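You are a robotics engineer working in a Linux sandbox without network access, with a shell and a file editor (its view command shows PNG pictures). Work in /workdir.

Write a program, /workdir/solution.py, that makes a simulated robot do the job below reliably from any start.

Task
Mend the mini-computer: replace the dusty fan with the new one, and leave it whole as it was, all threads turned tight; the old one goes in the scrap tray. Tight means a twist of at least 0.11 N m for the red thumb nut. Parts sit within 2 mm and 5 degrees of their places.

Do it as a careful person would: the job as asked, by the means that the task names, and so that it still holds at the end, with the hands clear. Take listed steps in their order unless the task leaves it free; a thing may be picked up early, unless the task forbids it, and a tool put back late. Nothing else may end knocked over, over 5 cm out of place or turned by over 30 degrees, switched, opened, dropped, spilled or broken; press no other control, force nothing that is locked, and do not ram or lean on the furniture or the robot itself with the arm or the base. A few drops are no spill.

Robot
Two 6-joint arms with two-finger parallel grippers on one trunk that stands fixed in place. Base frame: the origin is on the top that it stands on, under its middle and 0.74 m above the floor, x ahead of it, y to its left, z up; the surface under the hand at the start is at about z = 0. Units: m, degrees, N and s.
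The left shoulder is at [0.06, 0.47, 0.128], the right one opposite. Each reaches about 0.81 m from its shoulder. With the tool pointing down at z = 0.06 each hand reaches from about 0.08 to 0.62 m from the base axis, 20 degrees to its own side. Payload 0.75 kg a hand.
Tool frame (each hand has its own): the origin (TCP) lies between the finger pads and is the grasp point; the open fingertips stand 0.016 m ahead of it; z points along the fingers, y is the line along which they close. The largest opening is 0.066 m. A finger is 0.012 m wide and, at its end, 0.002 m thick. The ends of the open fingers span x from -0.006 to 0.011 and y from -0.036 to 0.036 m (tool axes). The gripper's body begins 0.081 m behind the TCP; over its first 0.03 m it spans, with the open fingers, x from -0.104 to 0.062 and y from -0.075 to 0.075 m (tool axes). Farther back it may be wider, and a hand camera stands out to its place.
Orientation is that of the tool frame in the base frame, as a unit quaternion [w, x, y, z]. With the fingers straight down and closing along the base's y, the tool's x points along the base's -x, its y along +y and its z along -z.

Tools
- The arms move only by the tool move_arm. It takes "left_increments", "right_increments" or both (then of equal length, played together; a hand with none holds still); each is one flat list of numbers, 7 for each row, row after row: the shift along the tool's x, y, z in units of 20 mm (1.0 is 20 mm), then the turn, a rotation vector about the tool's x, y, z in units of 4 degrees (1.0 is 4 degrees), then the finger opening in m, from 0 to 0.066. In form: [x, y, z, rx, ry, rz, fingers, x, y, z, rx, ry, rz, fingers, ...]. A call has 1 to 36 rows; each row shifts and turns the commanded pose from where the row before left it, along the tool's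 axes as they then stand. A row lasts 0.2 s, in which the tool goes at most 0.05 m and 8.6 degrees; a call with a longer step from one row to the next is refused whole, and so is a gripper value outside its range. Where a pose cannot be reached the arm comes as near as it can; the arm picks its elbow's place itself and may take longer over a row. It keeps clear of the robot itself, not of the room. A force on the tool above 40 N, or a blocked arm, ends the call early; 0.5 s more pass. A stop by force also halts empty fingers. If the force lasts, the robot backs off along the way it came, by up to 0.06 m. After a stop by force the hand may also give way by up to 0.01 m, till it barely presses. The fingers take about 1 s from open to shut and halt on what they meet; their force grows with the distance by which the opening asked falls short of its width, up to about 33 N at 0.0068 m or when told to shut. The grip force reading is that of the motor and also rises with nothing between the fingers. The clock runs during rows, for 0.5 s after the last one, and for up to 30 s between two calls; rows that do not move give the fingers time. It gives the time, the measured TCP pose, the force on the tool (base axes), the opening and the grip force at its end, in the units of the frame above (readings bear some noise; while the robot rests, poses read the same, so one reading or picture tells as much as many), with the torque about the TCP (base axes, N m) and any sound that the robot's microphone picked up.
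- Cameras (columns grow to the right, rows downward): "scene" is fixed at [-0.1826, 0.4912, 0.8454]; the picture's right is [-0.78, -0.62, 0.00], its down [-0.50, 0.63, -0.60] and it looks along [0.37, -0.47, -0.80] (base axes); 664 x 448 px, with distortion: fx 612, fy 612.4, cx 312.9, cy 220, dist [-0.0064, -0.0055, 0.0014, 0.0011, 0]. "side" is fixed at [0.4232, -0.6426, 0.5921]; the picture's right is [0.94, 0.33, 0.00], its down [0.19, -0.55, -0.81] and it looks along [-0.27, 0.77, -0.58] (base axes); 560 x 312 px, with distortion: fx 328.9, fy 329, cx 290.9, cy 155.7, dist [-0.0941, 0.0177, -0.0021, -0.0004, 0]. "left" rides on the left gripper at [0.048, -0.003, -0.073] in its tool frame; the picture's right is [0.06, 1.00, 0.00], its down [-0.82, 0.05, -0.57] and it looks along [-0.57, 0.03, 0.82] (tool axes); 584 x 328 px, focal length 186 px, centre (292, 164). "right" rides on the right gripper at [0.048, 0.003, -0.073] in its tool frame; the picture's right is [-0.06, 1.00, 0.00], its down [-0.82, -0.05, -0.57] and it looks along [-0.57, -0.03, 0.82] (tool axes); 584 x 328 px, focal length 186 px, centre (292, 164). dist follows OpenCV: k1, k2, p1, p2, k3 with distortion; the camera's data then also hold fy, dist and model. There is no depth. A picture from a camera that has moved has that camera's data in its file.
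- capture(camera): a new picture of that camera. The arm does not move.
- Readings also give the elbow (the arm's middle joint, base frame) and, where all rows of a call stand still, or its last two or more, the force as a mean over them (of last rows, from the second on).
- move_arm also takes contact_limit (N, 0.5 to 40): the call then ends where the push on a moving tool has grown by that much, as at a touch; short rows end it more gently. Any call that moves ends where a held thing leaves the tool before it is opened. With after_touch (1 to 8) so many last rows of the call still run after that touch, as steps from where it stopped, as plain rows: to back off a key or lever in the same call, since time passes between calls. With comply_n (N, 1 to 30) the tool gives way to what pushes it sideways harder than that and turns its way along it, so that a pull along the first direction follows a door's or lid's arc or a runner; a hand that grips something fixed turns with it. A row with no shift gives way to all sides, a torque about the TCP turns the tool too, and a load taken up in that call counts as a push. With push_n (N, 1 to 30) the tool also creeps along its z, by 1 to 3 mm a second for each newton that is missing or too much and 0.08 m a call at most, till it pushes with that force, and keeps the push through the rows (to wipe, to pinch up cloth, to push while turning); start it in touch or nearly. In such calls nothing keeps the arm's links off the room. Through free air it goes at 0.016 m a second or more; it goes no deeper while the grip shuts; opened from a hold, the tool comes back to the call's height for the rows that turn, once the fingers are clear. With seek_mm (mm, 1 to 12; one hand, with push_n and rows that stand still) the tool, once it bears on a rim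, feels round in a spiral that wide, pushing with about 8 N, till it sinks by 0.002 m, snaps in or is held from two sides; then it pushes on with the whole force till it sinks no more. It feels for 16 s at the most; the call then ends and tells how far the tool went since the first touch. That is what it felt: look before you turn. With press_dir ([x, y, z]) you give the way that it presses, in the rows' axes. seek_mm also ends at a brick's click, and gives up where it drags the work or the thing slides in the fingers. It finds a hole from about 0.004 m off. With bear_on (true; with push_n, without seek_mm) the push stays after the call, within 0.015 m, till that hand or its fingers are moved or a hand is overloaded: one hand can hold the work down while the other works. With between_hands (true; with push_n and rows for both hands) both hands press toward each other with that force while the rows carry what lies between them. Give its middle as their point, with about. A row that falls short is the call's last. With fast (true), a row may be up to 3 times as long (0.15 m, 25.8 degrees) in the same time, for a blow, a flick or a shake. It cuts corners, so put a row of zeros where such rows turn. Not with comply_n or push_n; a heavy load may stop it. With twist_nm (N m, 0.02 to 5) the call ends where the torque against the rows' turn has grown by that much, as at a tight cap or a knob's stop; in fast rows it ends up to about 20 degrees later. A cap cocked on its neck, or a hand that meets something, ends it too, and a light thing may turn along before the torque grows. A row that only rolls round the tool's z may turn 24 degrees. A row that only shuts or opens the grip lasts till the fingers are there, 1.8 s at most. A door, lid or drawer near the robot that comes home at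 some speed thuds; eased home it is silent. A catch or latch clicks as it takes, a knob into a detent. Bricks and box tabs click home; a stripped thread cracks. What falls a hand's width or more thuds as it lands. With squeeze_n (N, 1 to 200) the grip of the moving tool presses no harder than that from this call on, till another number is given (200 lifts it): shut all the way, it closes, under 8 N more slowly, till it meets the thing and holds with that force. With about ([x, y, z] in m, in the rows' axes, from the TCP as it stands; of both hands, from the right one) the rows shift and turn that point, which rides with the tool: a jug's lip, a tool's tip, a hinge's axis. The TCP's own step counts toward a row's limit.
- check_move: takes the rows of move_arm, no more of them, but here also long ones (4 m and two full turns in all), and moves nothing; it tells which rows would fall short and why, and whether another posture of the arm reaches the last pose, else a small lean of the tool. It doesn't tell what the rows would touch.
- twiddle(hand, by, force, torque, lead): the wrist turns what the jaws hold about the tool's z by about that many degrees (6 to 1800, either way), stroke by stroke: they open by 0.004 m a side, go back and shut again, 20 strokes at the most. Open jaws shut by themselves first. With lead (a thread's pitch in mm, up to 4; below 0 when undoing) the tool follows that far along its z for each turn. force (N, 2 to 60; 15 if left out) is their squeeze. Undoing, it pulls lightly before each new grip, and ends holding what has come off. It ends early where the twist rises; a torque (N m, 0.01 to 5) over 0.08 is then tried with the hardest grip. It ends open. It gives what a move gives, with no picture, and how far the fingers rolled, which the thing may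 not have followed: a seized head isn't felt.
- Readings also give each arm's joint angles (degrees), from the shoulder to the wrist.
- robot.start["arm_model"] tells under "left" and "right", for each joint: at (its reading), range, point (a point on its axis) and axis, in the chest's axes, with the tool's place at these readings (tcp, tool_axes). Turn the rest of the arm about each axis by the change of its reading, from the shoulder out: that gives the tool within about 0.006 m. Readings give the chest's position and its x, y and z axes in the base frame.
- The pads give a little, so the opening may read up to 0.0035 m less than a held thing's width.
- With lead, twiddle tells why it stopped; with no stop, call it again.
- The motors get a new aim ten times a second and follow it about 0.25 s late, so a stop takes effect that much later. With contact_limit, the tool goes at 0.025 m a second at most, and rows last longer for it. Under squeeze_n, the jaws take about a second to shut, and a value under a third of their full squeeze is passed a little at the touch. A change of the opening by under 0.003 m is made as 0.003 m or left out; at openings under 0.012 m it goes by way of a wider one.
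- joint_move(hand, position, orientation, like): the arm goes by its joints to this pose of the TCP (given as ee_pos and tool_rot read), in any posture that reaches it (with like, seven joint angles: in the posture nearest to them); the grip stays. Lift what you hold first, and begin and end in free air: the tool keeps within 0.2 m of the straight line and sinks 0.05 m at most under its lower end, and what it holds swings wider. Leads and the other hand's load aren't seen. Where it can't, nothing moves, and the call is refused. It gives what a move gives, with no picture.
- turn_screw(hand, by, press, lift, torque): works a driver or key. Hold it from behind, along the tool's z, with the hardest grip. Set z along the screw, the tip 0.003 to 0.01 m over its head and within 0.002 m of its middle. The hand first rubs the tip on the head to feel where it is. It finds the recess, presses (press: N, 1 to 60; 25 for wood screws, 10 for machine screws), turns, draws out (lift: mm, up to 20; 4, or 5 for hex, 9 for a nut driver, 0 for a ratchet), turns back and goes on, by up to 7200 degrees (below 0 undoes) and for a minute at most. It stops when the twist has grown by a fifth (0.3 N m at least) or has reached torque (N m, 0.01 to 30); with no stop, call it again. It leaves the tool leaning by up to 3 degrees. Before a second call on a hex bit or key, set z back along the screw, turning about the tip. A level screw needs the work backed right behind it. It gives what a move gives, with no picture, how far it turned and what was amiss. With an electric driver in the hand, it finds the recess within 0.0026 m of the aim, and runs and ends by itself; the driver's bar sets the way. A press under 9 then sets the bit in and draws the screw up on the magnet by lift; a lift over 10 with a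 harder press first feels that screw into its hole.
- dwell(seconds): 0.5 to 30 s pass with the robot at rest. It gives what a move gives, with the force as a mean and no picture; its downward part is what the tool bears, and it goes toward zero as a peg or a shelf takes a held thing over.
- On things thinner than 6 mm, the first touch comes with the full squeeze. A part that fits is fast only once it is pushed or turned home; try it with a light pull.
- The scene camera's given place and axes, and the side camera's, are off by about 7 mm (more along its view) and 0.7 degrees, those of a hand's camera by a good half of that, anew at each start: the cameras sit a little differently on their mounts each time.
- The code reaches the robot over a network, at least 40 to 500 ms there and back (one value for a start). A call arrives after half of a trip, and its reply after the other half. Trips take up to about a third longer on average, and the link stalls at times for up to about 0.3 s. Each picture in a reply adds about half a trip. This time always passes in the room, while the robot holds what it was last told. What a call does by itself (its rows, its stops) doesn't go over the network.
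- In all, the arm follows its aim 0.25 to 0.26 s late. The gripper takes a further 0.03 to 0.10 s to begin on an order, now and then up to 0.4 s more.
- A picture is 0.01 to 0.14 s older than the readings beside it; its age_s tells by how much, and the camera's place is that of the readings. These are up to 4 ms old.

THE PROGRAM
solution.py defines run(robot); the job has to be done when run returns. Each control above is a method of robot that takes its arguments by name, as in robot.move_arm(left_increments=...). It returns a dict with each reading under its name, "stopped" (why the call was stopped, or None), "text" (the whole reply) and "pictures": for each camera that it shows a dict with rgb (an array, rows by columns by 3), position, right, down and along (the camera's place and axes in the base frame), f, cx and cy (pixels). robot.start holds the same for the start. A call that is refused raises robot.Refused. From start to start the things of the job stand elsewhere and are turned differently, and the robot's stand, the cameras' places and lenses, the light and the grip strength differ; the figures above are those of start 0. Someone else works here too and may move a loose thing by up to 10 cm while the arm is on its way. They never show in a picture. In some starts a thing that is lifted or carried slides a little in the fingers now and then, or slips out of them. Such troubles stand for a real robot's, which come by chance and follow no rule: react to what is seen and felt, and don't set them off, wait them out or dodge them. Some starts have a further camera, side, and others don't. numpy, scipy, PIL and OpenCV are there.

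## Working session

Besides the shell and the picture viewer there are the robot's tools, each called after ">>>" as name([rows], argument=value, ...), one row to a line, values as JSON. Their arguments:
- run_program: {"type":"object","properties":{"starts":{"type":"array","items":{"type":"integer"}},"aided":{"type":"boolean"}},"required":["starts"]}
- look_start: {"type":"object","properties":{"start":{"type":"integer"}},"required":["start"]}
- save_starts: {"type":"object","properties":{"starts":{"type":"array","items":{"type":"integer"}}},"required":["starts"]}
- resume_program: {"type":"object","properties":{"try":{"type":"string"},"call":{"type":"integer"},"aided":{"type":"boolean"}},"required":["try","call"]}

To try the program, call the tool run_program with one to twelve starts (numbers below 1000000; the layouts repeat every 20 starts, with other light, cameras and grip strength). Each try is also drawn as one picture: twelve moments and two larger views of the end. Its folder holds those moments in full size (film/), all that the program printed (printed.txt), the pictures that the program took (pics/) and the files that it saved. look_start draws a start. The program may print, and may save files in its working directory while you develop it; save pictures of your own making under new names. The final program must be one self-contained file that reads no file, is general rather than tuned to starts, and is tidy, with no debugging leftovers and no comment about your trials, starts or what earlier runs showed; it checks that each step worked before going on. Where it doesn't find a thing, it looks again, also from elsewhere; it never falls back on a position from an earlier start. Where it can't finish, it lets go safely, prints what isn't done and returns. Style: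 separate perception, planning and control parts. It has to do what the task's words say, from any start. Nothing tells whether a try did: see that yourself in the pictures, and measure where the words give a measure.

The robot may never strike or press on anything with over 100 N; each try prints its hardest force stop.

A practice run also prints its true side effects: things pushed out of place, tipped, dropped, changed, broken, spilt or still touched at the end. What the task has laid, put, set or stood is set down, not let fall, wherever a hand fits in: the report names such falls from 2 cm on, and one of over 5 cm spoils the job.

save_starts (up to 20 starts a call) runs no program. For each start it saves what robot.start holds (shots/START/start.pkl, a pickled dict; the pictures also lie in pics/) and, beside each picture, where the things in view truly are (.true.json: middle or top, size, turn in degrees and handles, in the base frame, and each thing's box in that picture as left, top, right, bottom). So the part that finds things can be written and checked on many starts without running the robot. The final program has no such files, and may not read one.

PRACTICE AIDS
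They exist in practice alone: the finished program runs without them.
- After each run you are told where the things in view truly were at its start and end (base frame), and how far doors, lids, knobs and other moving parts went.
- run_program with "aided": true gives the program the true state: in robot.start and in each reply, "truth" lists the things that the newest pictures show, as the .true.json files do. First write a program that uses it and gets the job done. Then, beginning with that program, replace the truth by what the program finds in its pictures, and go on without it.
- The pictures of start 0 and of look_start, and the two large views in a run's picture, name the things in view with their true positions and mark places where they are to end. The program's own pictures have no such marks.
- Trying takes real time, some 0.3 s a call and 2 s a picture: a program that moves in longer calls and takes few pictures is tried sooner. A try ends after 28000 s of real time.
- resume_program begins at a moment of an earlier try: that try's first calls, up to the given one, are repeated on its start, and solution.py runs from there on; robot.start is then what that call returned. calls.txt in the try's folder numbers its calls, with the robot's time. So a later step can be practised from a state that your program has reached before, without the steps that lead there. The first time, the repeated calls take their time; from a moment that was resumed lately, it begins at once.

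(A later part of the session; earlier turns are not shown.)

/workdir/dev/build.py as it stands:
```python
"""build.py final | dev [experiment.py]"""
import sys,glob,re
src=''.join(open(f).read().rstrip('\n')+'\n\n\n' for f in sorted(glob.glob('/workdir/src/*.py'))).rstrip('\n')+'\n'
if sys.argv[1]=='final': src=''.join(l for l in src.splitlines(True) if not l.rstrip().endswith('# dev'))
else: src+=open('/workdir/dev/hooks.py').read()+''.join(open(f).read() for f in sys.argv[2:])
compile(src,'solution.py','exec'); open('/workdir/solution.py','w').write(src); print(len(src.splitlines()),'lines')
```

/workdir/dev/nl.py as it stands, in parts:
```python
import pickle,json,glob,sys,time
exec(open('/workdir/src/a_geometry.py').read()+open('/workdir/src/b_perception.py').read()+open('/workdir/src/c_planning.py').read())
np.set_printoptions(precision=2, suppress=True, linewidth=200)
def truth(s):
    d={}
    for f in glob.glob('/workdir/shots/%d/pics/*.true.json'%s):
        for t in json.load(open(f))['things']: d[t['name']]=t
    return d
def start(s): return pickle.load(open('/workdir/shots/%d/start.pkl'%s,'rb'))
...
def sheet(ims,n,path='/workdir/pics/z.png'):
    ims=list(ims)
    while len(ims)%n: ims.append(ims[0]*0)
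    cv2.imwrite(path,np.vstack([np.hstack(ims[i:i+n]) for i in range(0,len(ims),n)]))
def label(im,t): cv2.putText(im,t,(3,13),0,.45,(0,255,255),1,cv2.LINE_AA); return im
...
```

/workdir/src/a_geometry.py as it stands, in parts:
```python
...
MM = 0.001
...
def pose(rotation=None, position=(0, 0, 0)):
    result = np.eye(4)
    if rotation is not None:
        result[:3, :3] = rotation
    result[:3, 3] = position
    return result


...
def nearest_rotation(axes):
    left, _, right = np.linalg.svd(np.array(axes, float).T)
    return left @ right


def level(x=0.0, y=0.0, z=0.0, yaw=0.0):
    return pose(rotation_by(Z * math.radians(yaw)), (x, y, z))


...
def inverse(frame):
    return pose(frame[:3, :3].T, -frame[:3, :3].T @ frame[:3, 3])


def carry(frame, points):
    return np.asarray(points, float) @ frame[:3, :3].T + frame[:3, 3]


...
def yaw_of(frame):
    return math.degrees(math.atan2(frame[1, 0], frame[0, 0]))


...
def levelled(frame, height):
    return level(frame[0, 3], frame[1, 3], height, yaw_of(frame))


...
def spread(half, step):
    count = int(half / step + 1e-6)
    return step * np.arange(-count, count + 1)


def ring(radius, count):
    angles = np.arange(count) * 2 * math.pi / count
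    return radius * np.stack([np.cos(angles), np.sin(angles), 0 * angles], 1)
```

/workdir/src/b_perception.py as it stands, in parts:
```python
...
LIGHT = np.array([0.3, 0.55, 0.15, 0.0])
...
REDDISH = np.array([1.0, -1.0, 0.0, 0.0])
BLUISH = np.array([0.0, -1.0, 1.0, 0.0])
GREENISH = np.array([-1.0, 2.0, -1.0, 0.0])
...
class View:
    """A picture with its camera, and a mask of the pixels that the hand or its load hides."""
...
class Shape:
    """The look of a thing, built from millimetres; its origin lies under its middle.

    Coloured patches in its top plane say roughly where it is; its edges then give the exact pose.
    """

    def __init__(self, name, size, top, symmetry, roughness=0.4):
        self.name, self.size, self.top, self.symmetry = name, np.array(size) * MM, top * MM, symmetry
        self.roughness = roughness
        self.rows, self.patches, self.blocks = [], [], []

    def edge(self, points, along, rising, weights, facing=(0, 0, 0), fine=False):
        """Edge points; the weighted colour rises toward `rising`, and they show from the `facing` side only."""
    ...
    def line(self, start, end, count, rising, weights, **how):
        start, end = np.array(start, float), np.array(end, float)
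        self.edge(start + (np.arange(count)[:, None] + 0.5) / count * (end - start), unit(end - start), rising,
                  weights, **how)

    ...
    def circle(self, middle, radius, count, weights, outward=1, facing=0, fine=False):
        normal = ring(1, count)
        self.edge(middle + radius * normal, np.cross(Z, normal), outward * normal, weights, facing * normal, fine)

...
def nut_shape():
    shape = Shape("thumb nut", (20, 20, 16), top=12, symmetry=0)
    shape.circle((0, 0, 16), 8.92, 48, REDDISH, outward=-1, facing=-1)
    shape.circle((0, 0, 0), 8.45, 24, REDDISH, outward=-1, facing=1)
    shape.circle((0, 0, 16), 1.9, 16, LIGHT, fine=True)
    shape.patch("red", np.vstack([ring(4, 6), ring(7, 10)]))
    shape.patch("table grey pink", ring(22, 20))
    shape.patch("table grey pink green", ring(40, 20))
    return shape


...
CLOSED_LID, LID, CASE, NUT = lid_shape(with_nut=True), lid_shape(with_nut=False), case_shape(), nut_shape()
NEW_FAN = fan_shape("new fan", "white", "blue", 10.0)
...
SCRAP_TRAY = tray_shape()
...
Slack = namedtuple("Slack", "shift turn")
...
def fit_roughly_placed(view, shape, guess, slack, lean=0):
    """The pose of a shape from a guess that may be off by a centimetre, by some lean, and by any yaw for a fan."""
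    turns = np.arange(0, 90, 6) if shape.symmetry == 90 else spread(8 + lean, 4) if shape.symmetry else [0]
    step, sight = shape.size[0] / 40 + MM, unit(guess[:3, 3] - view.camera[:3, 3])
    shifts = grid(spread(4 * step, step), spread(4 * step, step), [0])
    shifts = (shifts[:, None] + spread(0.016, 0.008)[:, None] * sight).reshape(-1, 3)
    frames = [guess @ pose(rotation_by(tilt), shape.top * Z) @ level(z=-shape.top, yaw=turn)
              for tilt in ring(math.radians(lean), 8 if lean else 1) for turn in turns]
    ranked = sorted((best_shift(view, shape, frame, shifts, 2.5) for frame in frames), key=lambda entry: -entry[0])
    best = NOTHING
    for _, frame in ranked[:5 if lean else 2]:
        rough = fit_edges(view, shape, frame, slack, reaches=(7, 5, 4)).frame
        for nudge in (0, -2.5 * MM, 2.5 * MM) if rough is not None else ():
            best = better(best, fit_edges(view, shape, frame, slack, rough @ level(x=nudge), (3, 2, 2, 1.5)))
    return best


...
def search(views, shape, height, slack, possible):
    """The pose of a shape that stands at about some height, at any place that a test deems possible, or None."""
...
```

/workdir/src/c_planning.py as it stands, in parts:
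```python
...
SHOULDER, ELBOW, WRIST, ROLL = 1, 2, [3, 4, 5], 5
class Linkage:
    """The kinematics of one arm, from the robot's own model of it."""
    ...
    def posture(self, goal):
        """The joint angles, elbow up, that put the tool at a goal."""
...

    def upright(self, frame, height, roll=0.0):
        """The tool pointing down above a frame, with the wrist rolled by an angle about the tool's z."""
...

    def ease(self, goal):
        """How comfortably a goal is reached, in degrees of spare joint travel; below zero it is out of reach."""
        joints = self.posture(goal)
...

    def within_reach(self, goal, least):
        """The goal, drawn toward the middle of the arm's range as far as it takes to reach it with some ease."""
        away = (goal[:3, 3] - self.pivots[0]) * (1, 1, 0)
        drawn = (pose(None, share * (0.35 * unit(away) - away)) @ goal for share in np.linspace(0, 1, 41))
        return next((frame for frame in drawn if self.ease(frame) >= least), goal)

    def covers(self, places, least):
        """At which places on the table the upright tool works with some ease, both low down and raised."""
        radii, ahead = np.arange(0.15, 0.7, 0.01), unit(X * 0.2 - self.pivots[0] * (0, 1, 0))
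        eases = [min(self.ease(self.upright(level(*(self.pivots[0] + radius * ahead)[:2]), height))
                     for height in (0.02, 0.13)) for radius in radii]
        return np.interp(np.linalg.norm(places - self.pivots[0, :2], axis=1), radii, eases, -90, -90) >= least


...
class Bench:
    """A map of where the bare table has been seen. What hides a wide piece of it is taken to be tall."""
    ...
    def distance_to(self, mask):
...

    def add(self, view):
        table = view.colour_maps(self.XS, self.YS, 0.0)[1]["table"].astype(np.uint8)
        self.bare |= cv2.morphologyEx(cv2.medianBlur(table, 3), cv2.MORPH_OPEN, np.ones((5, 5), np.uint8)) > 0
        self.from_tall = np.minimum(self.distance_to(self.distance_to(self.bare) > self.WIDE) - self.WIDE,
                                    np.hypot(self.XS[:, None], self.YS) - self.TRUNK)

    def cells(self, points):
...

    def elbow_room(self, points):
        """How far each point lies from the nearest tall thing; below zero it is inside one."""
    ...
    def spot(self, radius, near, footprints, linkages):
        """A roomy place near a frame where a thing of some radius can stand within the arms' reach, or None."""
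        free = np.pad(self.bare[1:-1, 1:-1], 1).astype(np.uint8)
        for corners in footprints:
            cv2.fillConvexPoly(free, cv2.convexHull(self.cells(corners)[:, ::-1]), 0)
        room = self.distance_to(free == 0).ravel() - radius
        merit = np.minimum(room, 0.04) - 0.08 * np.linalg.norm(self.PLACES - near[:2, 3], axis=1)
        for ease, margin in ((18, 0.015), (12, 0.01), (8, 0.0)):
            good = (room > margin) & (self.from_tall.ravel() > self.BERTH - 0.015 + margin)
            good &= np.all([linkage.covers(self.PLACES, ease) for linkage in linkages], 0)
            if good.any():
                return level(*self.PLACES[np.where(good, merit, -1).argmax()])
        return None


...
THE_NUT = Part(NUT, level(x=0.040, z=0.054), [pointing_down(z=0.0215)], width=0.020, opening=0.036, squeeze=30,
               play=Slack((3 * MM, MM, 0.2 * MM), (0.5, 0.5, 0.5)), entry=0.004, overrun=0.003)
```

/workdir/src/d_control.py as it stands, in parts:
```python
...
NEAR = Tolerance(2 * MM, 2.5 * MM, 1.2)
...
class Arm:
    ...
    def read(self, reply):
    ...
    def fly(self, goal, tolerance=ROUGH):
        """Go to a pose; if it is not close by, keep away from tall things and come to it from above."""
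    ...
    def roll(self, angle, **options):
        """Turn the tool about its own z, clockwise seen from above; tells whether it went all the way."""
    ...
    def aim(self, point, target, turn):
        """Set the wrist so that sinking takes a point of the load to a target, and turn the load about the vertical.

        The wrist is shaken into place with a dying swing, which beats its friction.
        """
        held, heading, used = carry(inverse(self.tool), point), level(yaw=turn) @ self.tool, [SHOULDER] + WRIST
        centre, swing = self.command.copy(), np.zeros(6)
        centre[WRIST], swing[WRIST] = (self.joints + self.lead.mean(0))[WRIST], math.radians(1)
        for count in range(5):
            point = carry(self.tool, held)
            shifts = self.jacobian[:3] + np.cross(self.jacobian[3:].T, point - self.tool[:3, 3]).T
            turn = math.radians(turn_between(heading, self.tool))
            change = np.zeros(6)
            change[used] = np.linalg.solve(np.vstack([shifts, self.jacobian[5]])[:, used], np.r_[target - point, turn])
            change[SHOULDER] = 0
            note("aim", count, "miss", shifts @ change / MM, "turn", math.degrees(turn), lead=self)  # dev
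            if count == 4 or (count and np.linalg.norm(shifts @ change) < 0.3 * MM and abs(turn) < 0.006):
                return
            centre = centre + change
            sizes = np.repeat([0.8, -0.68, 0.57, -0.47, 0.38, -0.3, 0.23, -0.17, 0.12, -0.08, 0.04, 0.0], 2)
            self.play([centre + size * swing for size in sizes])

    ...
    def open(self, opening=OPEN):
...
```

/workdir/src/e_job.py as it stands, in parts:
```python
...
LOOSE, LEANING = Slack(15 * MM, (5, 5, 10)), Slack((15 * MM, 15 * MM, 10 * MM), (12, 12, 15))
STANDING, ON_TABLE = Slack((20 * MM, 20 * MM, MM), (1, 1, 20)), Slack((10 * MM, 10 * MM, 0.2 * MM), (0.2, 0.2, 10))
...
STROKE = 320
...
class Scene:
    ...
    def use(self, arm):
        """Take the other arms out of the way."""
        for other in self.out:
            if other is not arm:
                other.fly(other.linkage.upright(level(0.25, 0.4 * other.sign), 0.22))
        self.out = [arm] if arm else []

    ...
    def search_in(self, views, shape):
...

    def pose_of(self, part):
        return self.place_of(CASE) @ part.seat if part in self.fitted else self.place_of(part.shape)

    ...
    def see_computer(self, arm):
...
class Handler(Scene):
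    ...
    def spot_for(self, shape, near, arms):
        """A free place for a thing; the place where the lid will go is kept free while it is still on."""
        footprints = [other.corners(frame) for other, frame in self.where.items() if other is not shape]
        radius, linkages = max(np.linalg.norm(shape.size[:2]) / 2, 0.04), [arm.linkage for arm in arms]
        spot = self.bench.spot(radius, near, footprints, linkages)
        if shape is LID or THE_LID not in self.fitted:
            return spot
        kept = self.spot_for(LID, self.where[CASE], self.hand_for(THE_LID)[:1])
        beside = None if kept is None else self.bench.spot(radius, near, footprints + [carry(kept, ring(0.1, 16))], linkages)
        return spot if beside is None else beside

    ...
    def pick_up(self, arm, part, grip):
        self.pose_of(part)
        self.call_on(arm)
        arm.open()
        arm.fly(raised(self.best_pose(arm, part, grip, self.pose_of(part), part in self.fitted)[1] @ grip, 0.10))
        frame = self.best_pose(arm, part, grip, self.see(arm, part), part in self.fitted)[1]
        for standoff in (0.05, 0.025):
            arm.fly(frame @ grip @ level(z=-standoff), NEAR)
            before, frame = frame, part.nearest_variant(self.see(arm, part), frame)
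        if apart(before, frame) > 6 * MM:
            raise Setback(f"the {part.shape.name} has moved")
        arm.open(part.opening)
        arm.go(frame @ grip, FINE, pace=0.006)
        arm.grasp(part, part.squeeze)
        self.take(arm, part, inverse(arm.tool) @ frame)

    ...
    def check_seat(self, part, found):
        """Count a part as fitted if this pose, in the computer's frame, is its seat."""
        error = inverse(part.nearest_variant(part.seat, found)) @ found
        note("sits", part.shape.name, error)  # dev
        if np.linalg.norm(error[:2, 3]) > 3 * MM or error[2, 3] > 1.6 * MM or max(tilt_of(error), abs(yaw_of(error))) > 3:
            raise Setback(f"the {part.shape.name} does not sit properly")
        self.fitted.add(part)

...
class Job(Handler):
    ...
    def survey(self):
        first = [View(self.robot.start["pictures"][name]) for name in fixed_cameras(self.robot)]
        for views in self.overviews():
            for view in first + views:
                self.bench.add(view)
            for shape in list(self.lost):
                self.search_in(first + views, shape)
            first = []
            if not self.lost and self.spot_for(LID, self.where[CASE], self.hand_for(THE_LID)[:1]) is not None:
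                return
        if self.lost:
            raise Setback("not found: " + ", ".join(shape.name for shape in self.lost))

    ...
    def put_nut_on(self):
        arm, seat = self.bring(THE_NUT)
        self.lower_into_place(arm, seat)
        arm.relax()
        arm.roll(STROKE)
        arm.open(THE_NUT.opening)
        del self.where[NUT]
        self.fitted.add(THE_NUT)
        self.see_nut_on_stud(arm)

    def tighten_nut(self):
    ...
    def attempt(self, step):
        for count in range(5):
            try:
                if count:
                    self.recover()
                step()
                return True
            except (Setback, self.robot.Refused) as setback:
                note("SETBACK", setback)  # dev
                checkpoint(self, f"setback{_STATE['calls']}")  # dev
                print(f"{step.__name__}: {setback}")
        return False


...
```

View /workdir/pics/z.png

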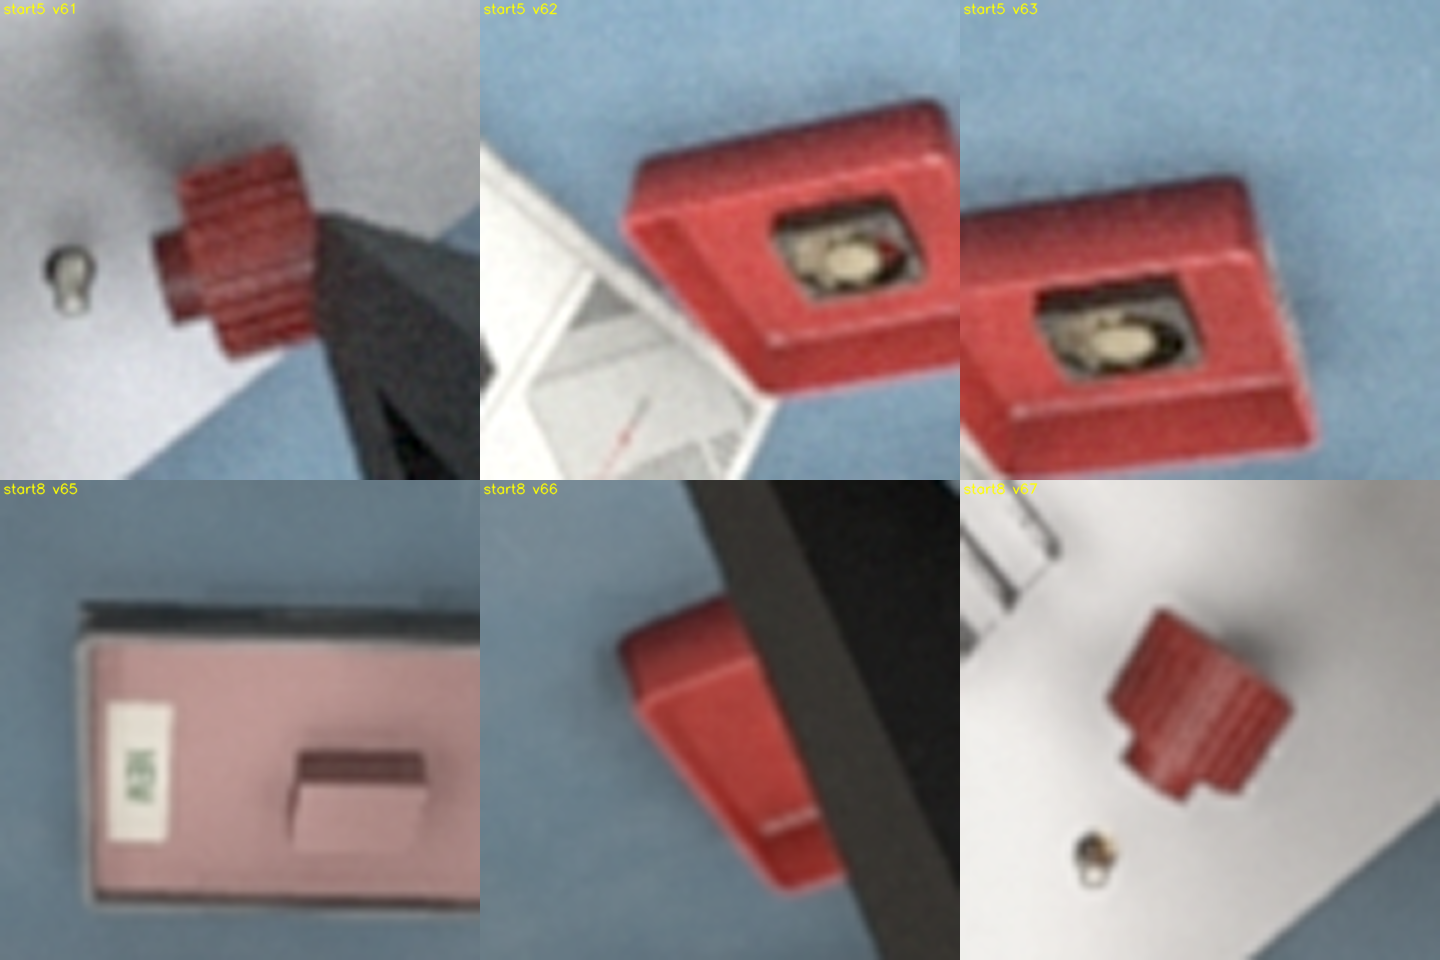

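```bash
cd /workdir; python3 - <<'E'
def sub(p,*pairs):
    s=open(p).read()
    for a,b in pairs:
        assert s.count(a)==1,(p,a,s.count(a)); s=s.replace(a,b)
    open(p,'w').write(s)
sub('src/b_perception.py',
('''top=12, symmetry=0)
    shape.circle((0, 0, 16), 8.92, 48, REDDISH, outward=-1, facing=-1)
    shape.circle((0, 0, 0), 8.45, 24, REDDISH, outward=-1, facing=1)
    shape.circle((0, 0, 16), 1.9, 16, LIGHT, fine=True)''','''top=12, symmetry=0, roughness=1.0)
    shape.circle((0, 0, 15.05), 9.7, 83, DEEP_RED, outward=-1, facing=-1)
    shape.circle((0, 0, 4.6), 9.45, 59, DEEP_RED, outward=-1, facing=1)
    shape.circle((0, 0, 16), 1.8, 16, LIGHT, fine=True)'''),
('''BLUISH = ''','''DEEP_RED = np.array([0.35, -0.7, -0.3, 0.0])
BLUISH = '''),
('''    shifts = (shifts[:, None] + spread(0.016, 0.008)[:, None] * sight).reshape(-1, 3)
''','''    if np.min(slack.shift) >= MM:
        shifts = (shifts[:, None] + spread(0.016, 0.008)[:, None] * sight).reshape(-1, 3)
'''),
('''    Coloured patches in its top plane say roughly where it is; its edges then give the exact pose.
''','''    Coloured patches in its top plane say roughly where it is; its edges then give the exact pose. `roughness` is by
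    how many pixels they may stray from their line.
'''))
sub('src/c_planning.py',
('''    def within_reach(self, goal, least):
        """The goal, drawn toward the middle of the arm's range as far as it takes to reach it with some ease."""''',
'''    def suits(self, goal, least):
        """Whether a goal is reached with some ease, and with the elbow not so far back that it might meet a wall."""
        return self.ease(goal) >= least and self.posture(goal)[SHOULDER] > math.radians(-17)

    def within_reach(self, goal, least):
        """The goal, drawn toward the middle of the arm's range as far as it takes to suit the arm."""'''),
('''if self.ease(frame) >= least), goal)''','''if self.suits(frame, least)), goal)'''),
('''        eases = [min(self.ease(self.upright(level(*(self.pivots[0] + radius * ahead)[:2]), height))
                     for height in (0.02, 0.13)) for radius in radii]
        return np.interp(np.linalg.norm(places - self.pivots[0, :2], axis=1), radii, eases, -90, -90) >= least''',
'''        suited = [all(self.suits(self.upright(level(*(self.pivots[0] + radius * ahead)[:2]), height), least)
                      for height in (0.02, 0.13)) for radius in radii]
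        return np.interp(np.linalg.norm(places - self.pivots[0, :2], axis=1), radii, suited, 0, 0) > 0.5'''),
('''        self.from_tall = np.minimum(self.distance_to(self.distance_to(self.bare) > self.WIDE) - self.WIDE,
                                    np.hypot(self.XS[:, None], self.YS) - self.TRUNK)
''','''
    def under(self, footprints):
        """The cells that lie under some things, each given by its corners."""
        mask = np.zeros(self.bare.shape, np.uint8)
        for corners in footprints:
            cv2.fillConvexPoly(mask, cv2.convexHull(self.cells(corners)[:, ::-1]), 1)
        return mask > 0

    def find_tall_things(self, low_footprints):
        tall = self.distance_to(self.bare | self.under(low_footprints)) > self.WIDE
        self.from_tall = np.minimum(self.distance_to(tall) - self.WIDE, np.hypot(self.XS[:, None], self.YS) - self.TRUNK)
'''),
('''        free = np.pad(self.bare[1:-1, 1:-1], 1).astype(np.uint8)
        for corners in footprints:
            cv2.fillConvexPoly(free, cv2.convexHull(self.cells(corners)[:, ::-1]), 0)
        room = self.distance_to(free == 0).ravel() - radius
''','''        room = self.distance_to(~np.pad(self.bare[1:-1, 1:-1], 1) | self.under(footprints)).ravel() - radius
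'''),
('''play=Slack((3 * MM, MM, 0.2 * MM), (0.5, 0.5, 0.5)), entry=0.004, overrun=0.003)''','''play=Slack((3 * MM, MM, 2 * MM), 0.5), entry=0.004, overrun=0.006)'''))
sub('src/d_control.py',
('''        for count in range(5):
            point = carry''','''        for count in range(7):
            point = carry'''),
('''            if count == 4 or (count and np.linalg.norm(shifts @ change) < 0.3 * MM and abs(turn) < 0.006):''',
'''            if count == 6 or (count and np.linalg.norm(shifts @ change) < (0.25 + 0.12 * count) * MM > abs(turn) / 20):'''))
sub('src/e_job.py',
('''level(0.25, 0.4 * other.sign), 0.22))''','''level(0.31, 0.42 * other.sign), 0.20))'''),
('''                self.bench.add(view)
            for shape in list(self.lost):
                self.search_in(first + views, shape)
''','''                self.bench.add(view)
            self.bench.find_tall_things(self.footprints())
            for shape in list(self.lost):
                self.search_in(first + views, shape)
            self.bench.find_tall_things(self.footprints())
'''),
('''    def pose_of(self, part):''','''    def footprints(self, but=None):
        return [shape.corners(frame) for shape, frame in self.where.items() if shape is not but]

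    def pose_of(self, part):'''),
('''        footprints = [other.corners(frame) for other, frame in self.where.items() if other is not shape]
''','''        footprints = self.footprints(but=shape)
'''),
('''            arm.fly(frame @ grip @ level(z=-standoff), NEAR)''','''            above = frame @ grip @ level(z=-standoff)
            arm.fly(arm.linkage.within_reach(above, 0) if standoff > 0.03 else above, NEAR)'''),
('''error[2, 3] > 1.6 * MM''','''error[2, 3] > 1.8 * MM'''),
('''        arm.roll(STROKE)
        arm.open(THE_NUT.opening)
        del self.where[NUT]
        self.fitted.add(THE_NUT)
''','''        arm.roll(STROKE)
        case = self.see_computer(arm)
        self.check_seat(THE_NUT, inverse(case) @ arm.tool @ arm.load.frame)
        arm.open(THE_NUT.opening)
        del self.where[NUT]
'''))
E
sed -i 's/count == 6 or (count and np.linalg.norm(shifts @ change) < (0.25 + 0.12 \* count) \* MM > abs(turn) \/ 20):/count == 6 or (count and miss < (0.25 + 0.12 * count) * MM):/; s/^            change\[SHOULDER\] = 0$/            change[SHOULDER] = 0\n            miss = max(np.linalg.norm(shifts @ change), 0.05 * abs(turn))/' src/d_control.py; grep -n -B3 -A5 "miss = " src/d_control.py; cat dev/s1.py dev/t29.py
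```

```text
209-            change = np.zeros(6)
210-            change[used] = np.linalg.solve(np.vstack([shifts, self.jacobian[5]])[:, used], np.r_[target - point, turn])
211-            change[SHOULDER] = 0
212:            miss = max(np.linalg.norm(shifts @ change), 0.05 * abs(turn))
213-            note("aim", count, "miss", shifts @ change / MM, "turn", math.degrees(turn), lead=self)  # dev
214-            if count == 6 or (count and miss < (0.25 + 0.12 * count) * MM):
215-                return
216-            centre = centre + change
217-            sizes = np.repeat([0.8, -0.68, 0.57, -0.47, 0.38, -0.3, 0.23, -0.17, 0.12, -0.08, 0.04, 0.0], 2)
exec(open('/workdir/dev/nl.py').read())
import sys
for s in range(int(sys.argv[1]),int(sys.argv[2])):
    st=start(s); t=truth(s); t0=time.time()
    views=[View(st['pictures'][c]) for c in ('scene','side') if c in st['pictures']]
    out=[]
    for vs in (views,views[:1]):
      for sh,h,n,sl in ((CLOSED_LID,.027,'mini-computer',Slack((.02,.02,.004),(2,2,20))),(NEW_FAN,.008,'new fan',Slack((.02,.02,.005),(12,12,20))),(SCRAP_TRAY,0,'scrap tray',Slack((.02,.02,.004),(2,2,20)))):
        f=search(vs,sh,h,sl)
        out.append('none' if f is None else '%s %4.0f'%(np.round((f[:2,3]-t[n]['centre'][:2])*1000).astype(int),(yaw_of(f)-t[n]['yaw']+sh.symmetry/2)%sh.symmetry-sh.symmetry/2))
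    print(s,' | '.join('%15s'%o for o in out),'%.1f'%(time.time()-t0),flush=True)
exec(open('/workdir/dev/nl.py').read())
ims=[]; SC=2.2; noside=len(sys.argv)>1
def P(p): return (int((0.55-p[1])/Bench.CELL*SC*.68),int((0.65-p[0])/Bench.CELL*SC*.68))
for s in range(20):
    st=start(s); T=truth(s); b=Bench(); chest=pose(nearest_rotation(st["chest axes"]), st["chest position"]); Ls=[Linkage(st['arm_model'][k],chest) for k in ('left','right')]
    for n in ('scene','side')[:1 if noside else 2]: b.add(View(st['pictures'][n]))
    im=np.where(b.bare[::-1,::-1,None],np.uint8([200,170,140]),np.uint8([110,110,110])); im[b.from_tall[::-1,::-1]<0]=30; im=cv2.resize(im,None,fx=SC*.68,fy=SC*.68,interpolation=0)
    F={}
    for n,c in (('mini-computer',(255,255,255)),('scrap tray',(0,0,255)),('mini-computer leaflet',(0,255,255)),('new fan',(255,0,0))):
        if n in T:
            t=T[n]; F[n]=level(*t['centre'][:2],0,t['yaw']); cv2.polylines(im,[np.array([P(p) for p in carry(F[n],np.array([[1,1,0],[1,-1,0],[-1,-1,0],[-1,1,0]])*t['size']/2)])],True,c,1)
    fp=[CASE.corners(F['mini-computer']),SCRAP_TRAY.corners(F['scrap tray']),NEW_FAN.corners(F['new fan'])]; c=F['mini-computer']
    K=[b.spot(.087,c,fp,[L]) for L in Ls]
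    for k in K:
        if k is not None: cv2.circle(im,P(k[:2,3]),int(.087/Bench.CELL*SC*.68),(0,120,0),2); fp.append(carry(k,ring(.1,16)))
    for LL,col in (([Ls[0]],(0,0,255)),([Ls[1]],(0,128,255)),(Ls,(255,0,255))):
        k=b.spot(.04,c,fp,LL)
        if k is not None: cv2.circle(im,P(k[:2,3]),4,col,-1)
    ims.append(label(im,'%d'%s))
sheet(ims,5)
```

```bash
cd /workdir; cat > dev/t38.py <<'E'
exec(open('/workdir/dev/nl.py').read())
exec(open('/workdir/src/e_job.py').read().split('class Scene')[0])
ims=[]; SC=2.2; noside=len(sys.argv)>3
def P(p): return (int((0.55-p[1])/Bench.CELL*SC*.68),int((0.65-p[0])/Bench.CELL*SC*.68))
for s in range(int(sys.argv[1]),int(sys.argv[2])):
    st=start(s); T=truth(s); b=Bench(); chest=pose(nearest_rotation(st["chest axes"]), st["chest position"]); Ls=[Linkage(st['arm_model'][k],chest) for k in ('left','right')]
    V=[View(st['pictures'][n]) for n in ('scene','side')[:1 if noside else 2]]
    for v in V: b.add(v)
    b.find_tall_things([]); F={}; out=[]
    for sh,seen,h,n,sl in ((CASE,CLOSED_LID,.027,'mini-computer',STANDING),(NEW_FAN,NEW_FAN,.006,'new fan',LEANING),(SCRAP_TRAY,SCRAP_TRAY,0,'scrap tray',STANDING)):
        f=search(V,seen,h,sl,lambda g:b.elbow_room(g[:3,3])>-.7*sh.size[0])
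        out.append('none' if f is None else '%s %4.0f'%(np.round((f[:2,3]-T[n]['centre'][:2])*1000).astype(int),(yaw_of(f)-T[n]['yaw']+sh.symmetry/2)%sh.symmetry-sh.symmetry/2))
        F[sh]=levelled(f,0) if f is not None else level(*T[n]['centre'][:2],0,T[n]['yaw'])
    print(s,' | '.join('%15s'%o for o in out))
    fp=[sh.corners(f) for sh,f in F.items()]; b.find_tall_things(fp); c=F[CASE]
    im=np.where(b.bare[::-1,::-1,None],np.uint8([200,170,140]),np.uint8([110,110,110])); im[b.from_tall[::-1,::-1]<0]=30; im=cv2.resize(im,None,fx=SC*.68,fy=SC*.68,interpolation=0)
    for n,col in (('mini-computer',(255,255,255)),('scrap tray',(0,0,255)),('mini-computer leaflet',(0,255,255)),('new fan',(255,0,0))):
        if n in T:
            t=T[n]; cv2.polylines(im,[np.array([P(p) for p in carry(level(*t['centre'][:2],0,t['yaw']),np.array([[1,1,0],[1,-1,0],[-1,-1,0],[-1,1,0]])*t['size']/2)])],True,col,1)
    K=[b.spot(.087,c,fp,[L]) for L in Ls]
    for k in K:
        if k is not None: cv2.circle(im,P(k[:2,3]),int(.087/Bench.CELL*SC*.68),(0,120,0),2); fp.append(carry(k,ring(.1,16)))
    for LL,col in (([Ls[0]],(0,0,255)),([Ls[1]],(0,128,255)),(Ls,(255,0,255))):
        k=b.spot(.04,c,fp,LL)
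        if k is not None: cv2.circle(im,P(k[:2,3]),4,col,-1)
    ims.append(label(im,'%d'%s))
sheet(ims,5,'/workdir/pics/z%s.png'%('2' if noside else ''))
E
(python3 dev/t38.py 0 20 > /tmp/a.txt &  python3 dev/t38.py 0 20 n > /tmp/b.txt; wait); paste /tmp/a.txt /tmp/b.txt
```

```text
0  [-20  17]   -0 |    [ 4 -2]    0 |      [6 9]    0	0  [-20  17]   -0 |  [-27  20]    1 |  [-18  18]   -1
1    [-7 -9]    0 |    [-5 -4]   -1 |      [4 4]   -1	1    [-7 -9]    0 |    [-5 -4]   -1 |      [4 4]   -1
2  [-12   4]   -0 |  [-13   7]   -0 |    [-8 10]    1	2  [-12   4]   -0 |  [-13   7]   -0 |    [-8 10]    1
3    [-1  8]   -0 |    [-6 20]    1 |      [5 9]    0	3    [-1  8]   -0 |    [-6 20]    1 |    [-1  6]    0
4      [8 6]    1 |    [13  5]    0 |    [18 17]   -0	4      [8 6]    1 |    [13  5]    0 |    [19 -1]    1
5    [ 4 -3]    0 |    [ 4 -3]   -0 |      [6 7]   -0	5    [ 9 -8]   -0 |    [ 4 -3]   -0 |      [6 7]   -0
6    [-3  1]   -0 |      [0 3]    0 |    [14 28]    0	6    [-3  1]   -0 |      [0 3]    0 |    [14 28]    0
7  [ -3 -12]   -0 |  [ -5 -14]    1 |            none	7  [ -3 -12]   -0 |  [ -5 -14]    1 |            none
8    [-4 -4]   -0 |      [1 1]   -2 |    [-2 13]    0	8    [-7  4]   -0 |            none |    [-2 13]    0
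9    [11  6]   -0 |  [  6 -14]    1 |    [13 13]   -1	9  [ 12 -38]    4 |  [  6 -14]    1 |  [ -1 -15]    1
10    [ 9 -9]   -1 |  [  6 -13]   -1 |    [23  7]   -1	10    [ 9 -9]   -1 |  [  6 -13]   -1 |    [23  7]   -1
11    [-2 10]   -0 |    [ 0 16]    1 |    [ 2 17]   -0	11    [-2 10]   -0 |    [ 0 16]    1 |    [-1 13]    0
12    [16 -1]   -0 |    [23  3]   -0 |    [23  6]    0	12    [16 -1]   -0 |    [23  3]   -0 |    [23  6]    0
13      [5 7]   -1 |    [-1  1]    0 |    [12 17]   -0	13      [5 7]   -1 |    [-1  1]    0 |    [12 17]   -0
14    [12  9]   -0 |    [13 14]    2 |    [31 30]   -1	14    [12  9]   -0 |    [13 14]    2 |    [31 30]   -1
15    [-8 11]    1 |    [-5 13]    0 |    [ 0 28]    1	15    [-8 11]    1 |    [-5 13]    0 |    [ 0 28]    1
16    [-5  8]    0 |  [-12  22]   -3 |    [20  7]   -0	16    [-5  8]    0 |  [-12  22]   -3 |            none
17    [-5  7]   -0 |    [10 -1]    0 |    [29 24]    0	17    [11 -2]   -0 |    [10 -1]    0 |    [29 24]    0
18    [-5  4]    1 |    [-1  6]   -0 |    [ 1 20]    1	18    [-5  4]    1 |    [-1  6]   -0 |    [ 1 20]    1
19    [ 7 -4]    0 |    [ 8 -3]   -0 |    [16 16]    0	19    [ 7 -4]    0 |    [ 8 -3]   -0 |    [16 16]    0
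```

View /workdir/pics/z.png

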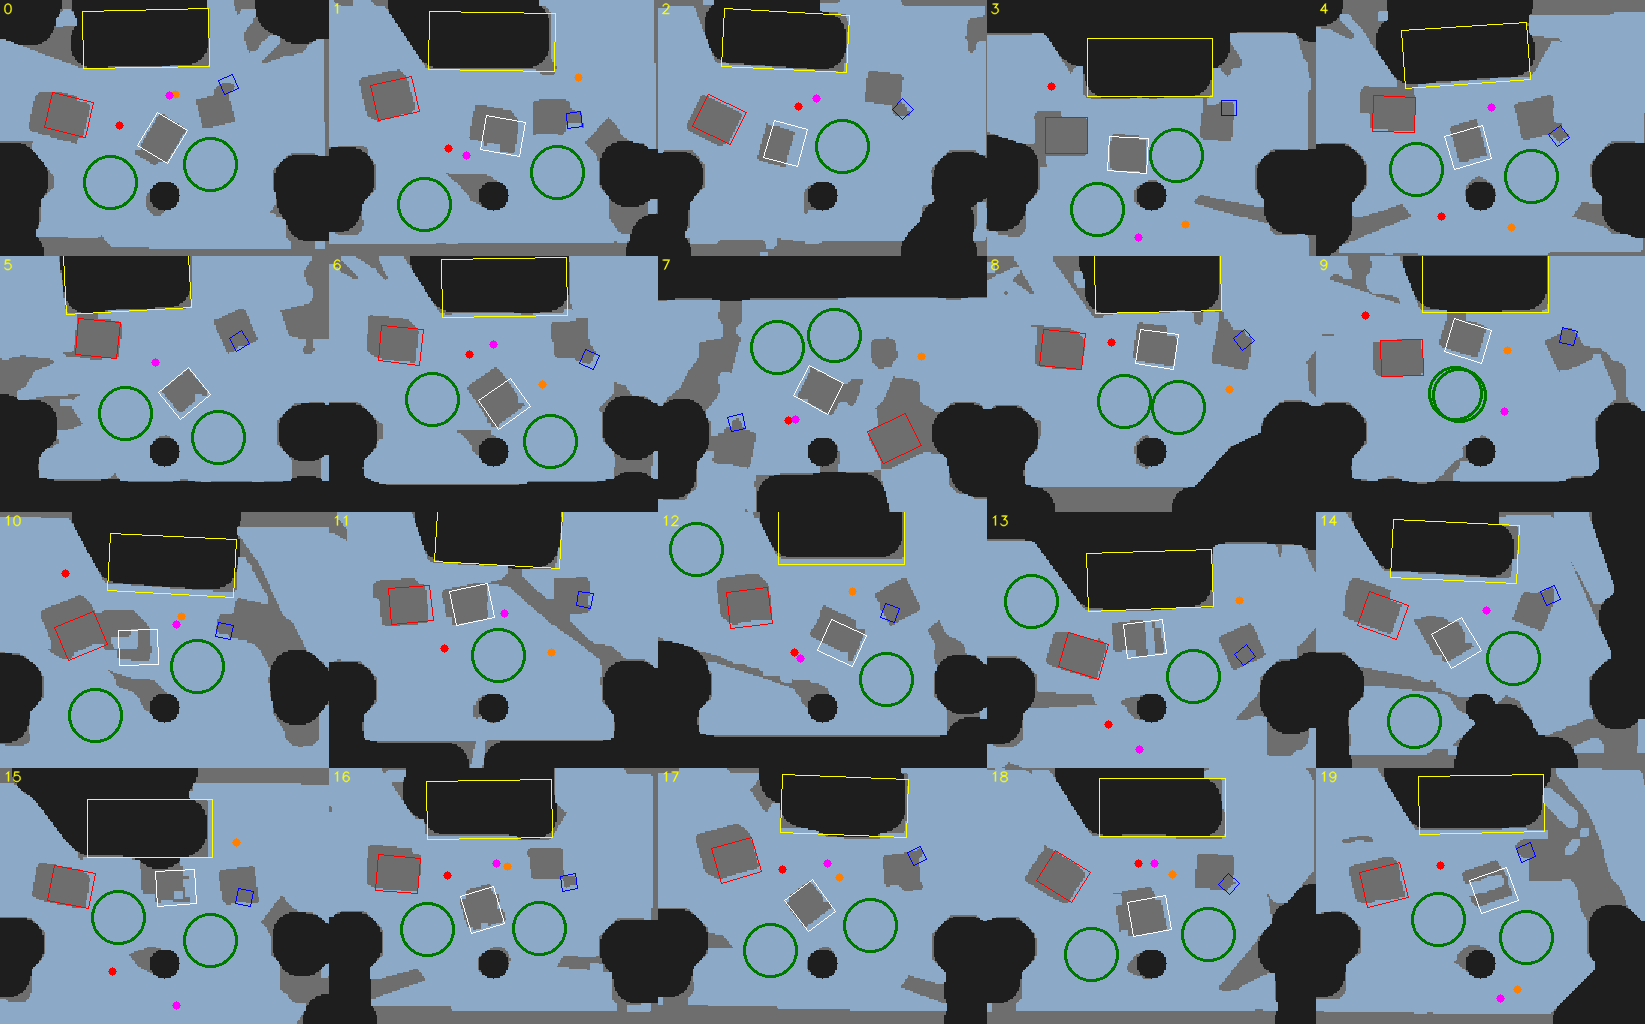

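```bash
cd /workdir; python3 dev/build.py dev
```

```text
1542 lines
```

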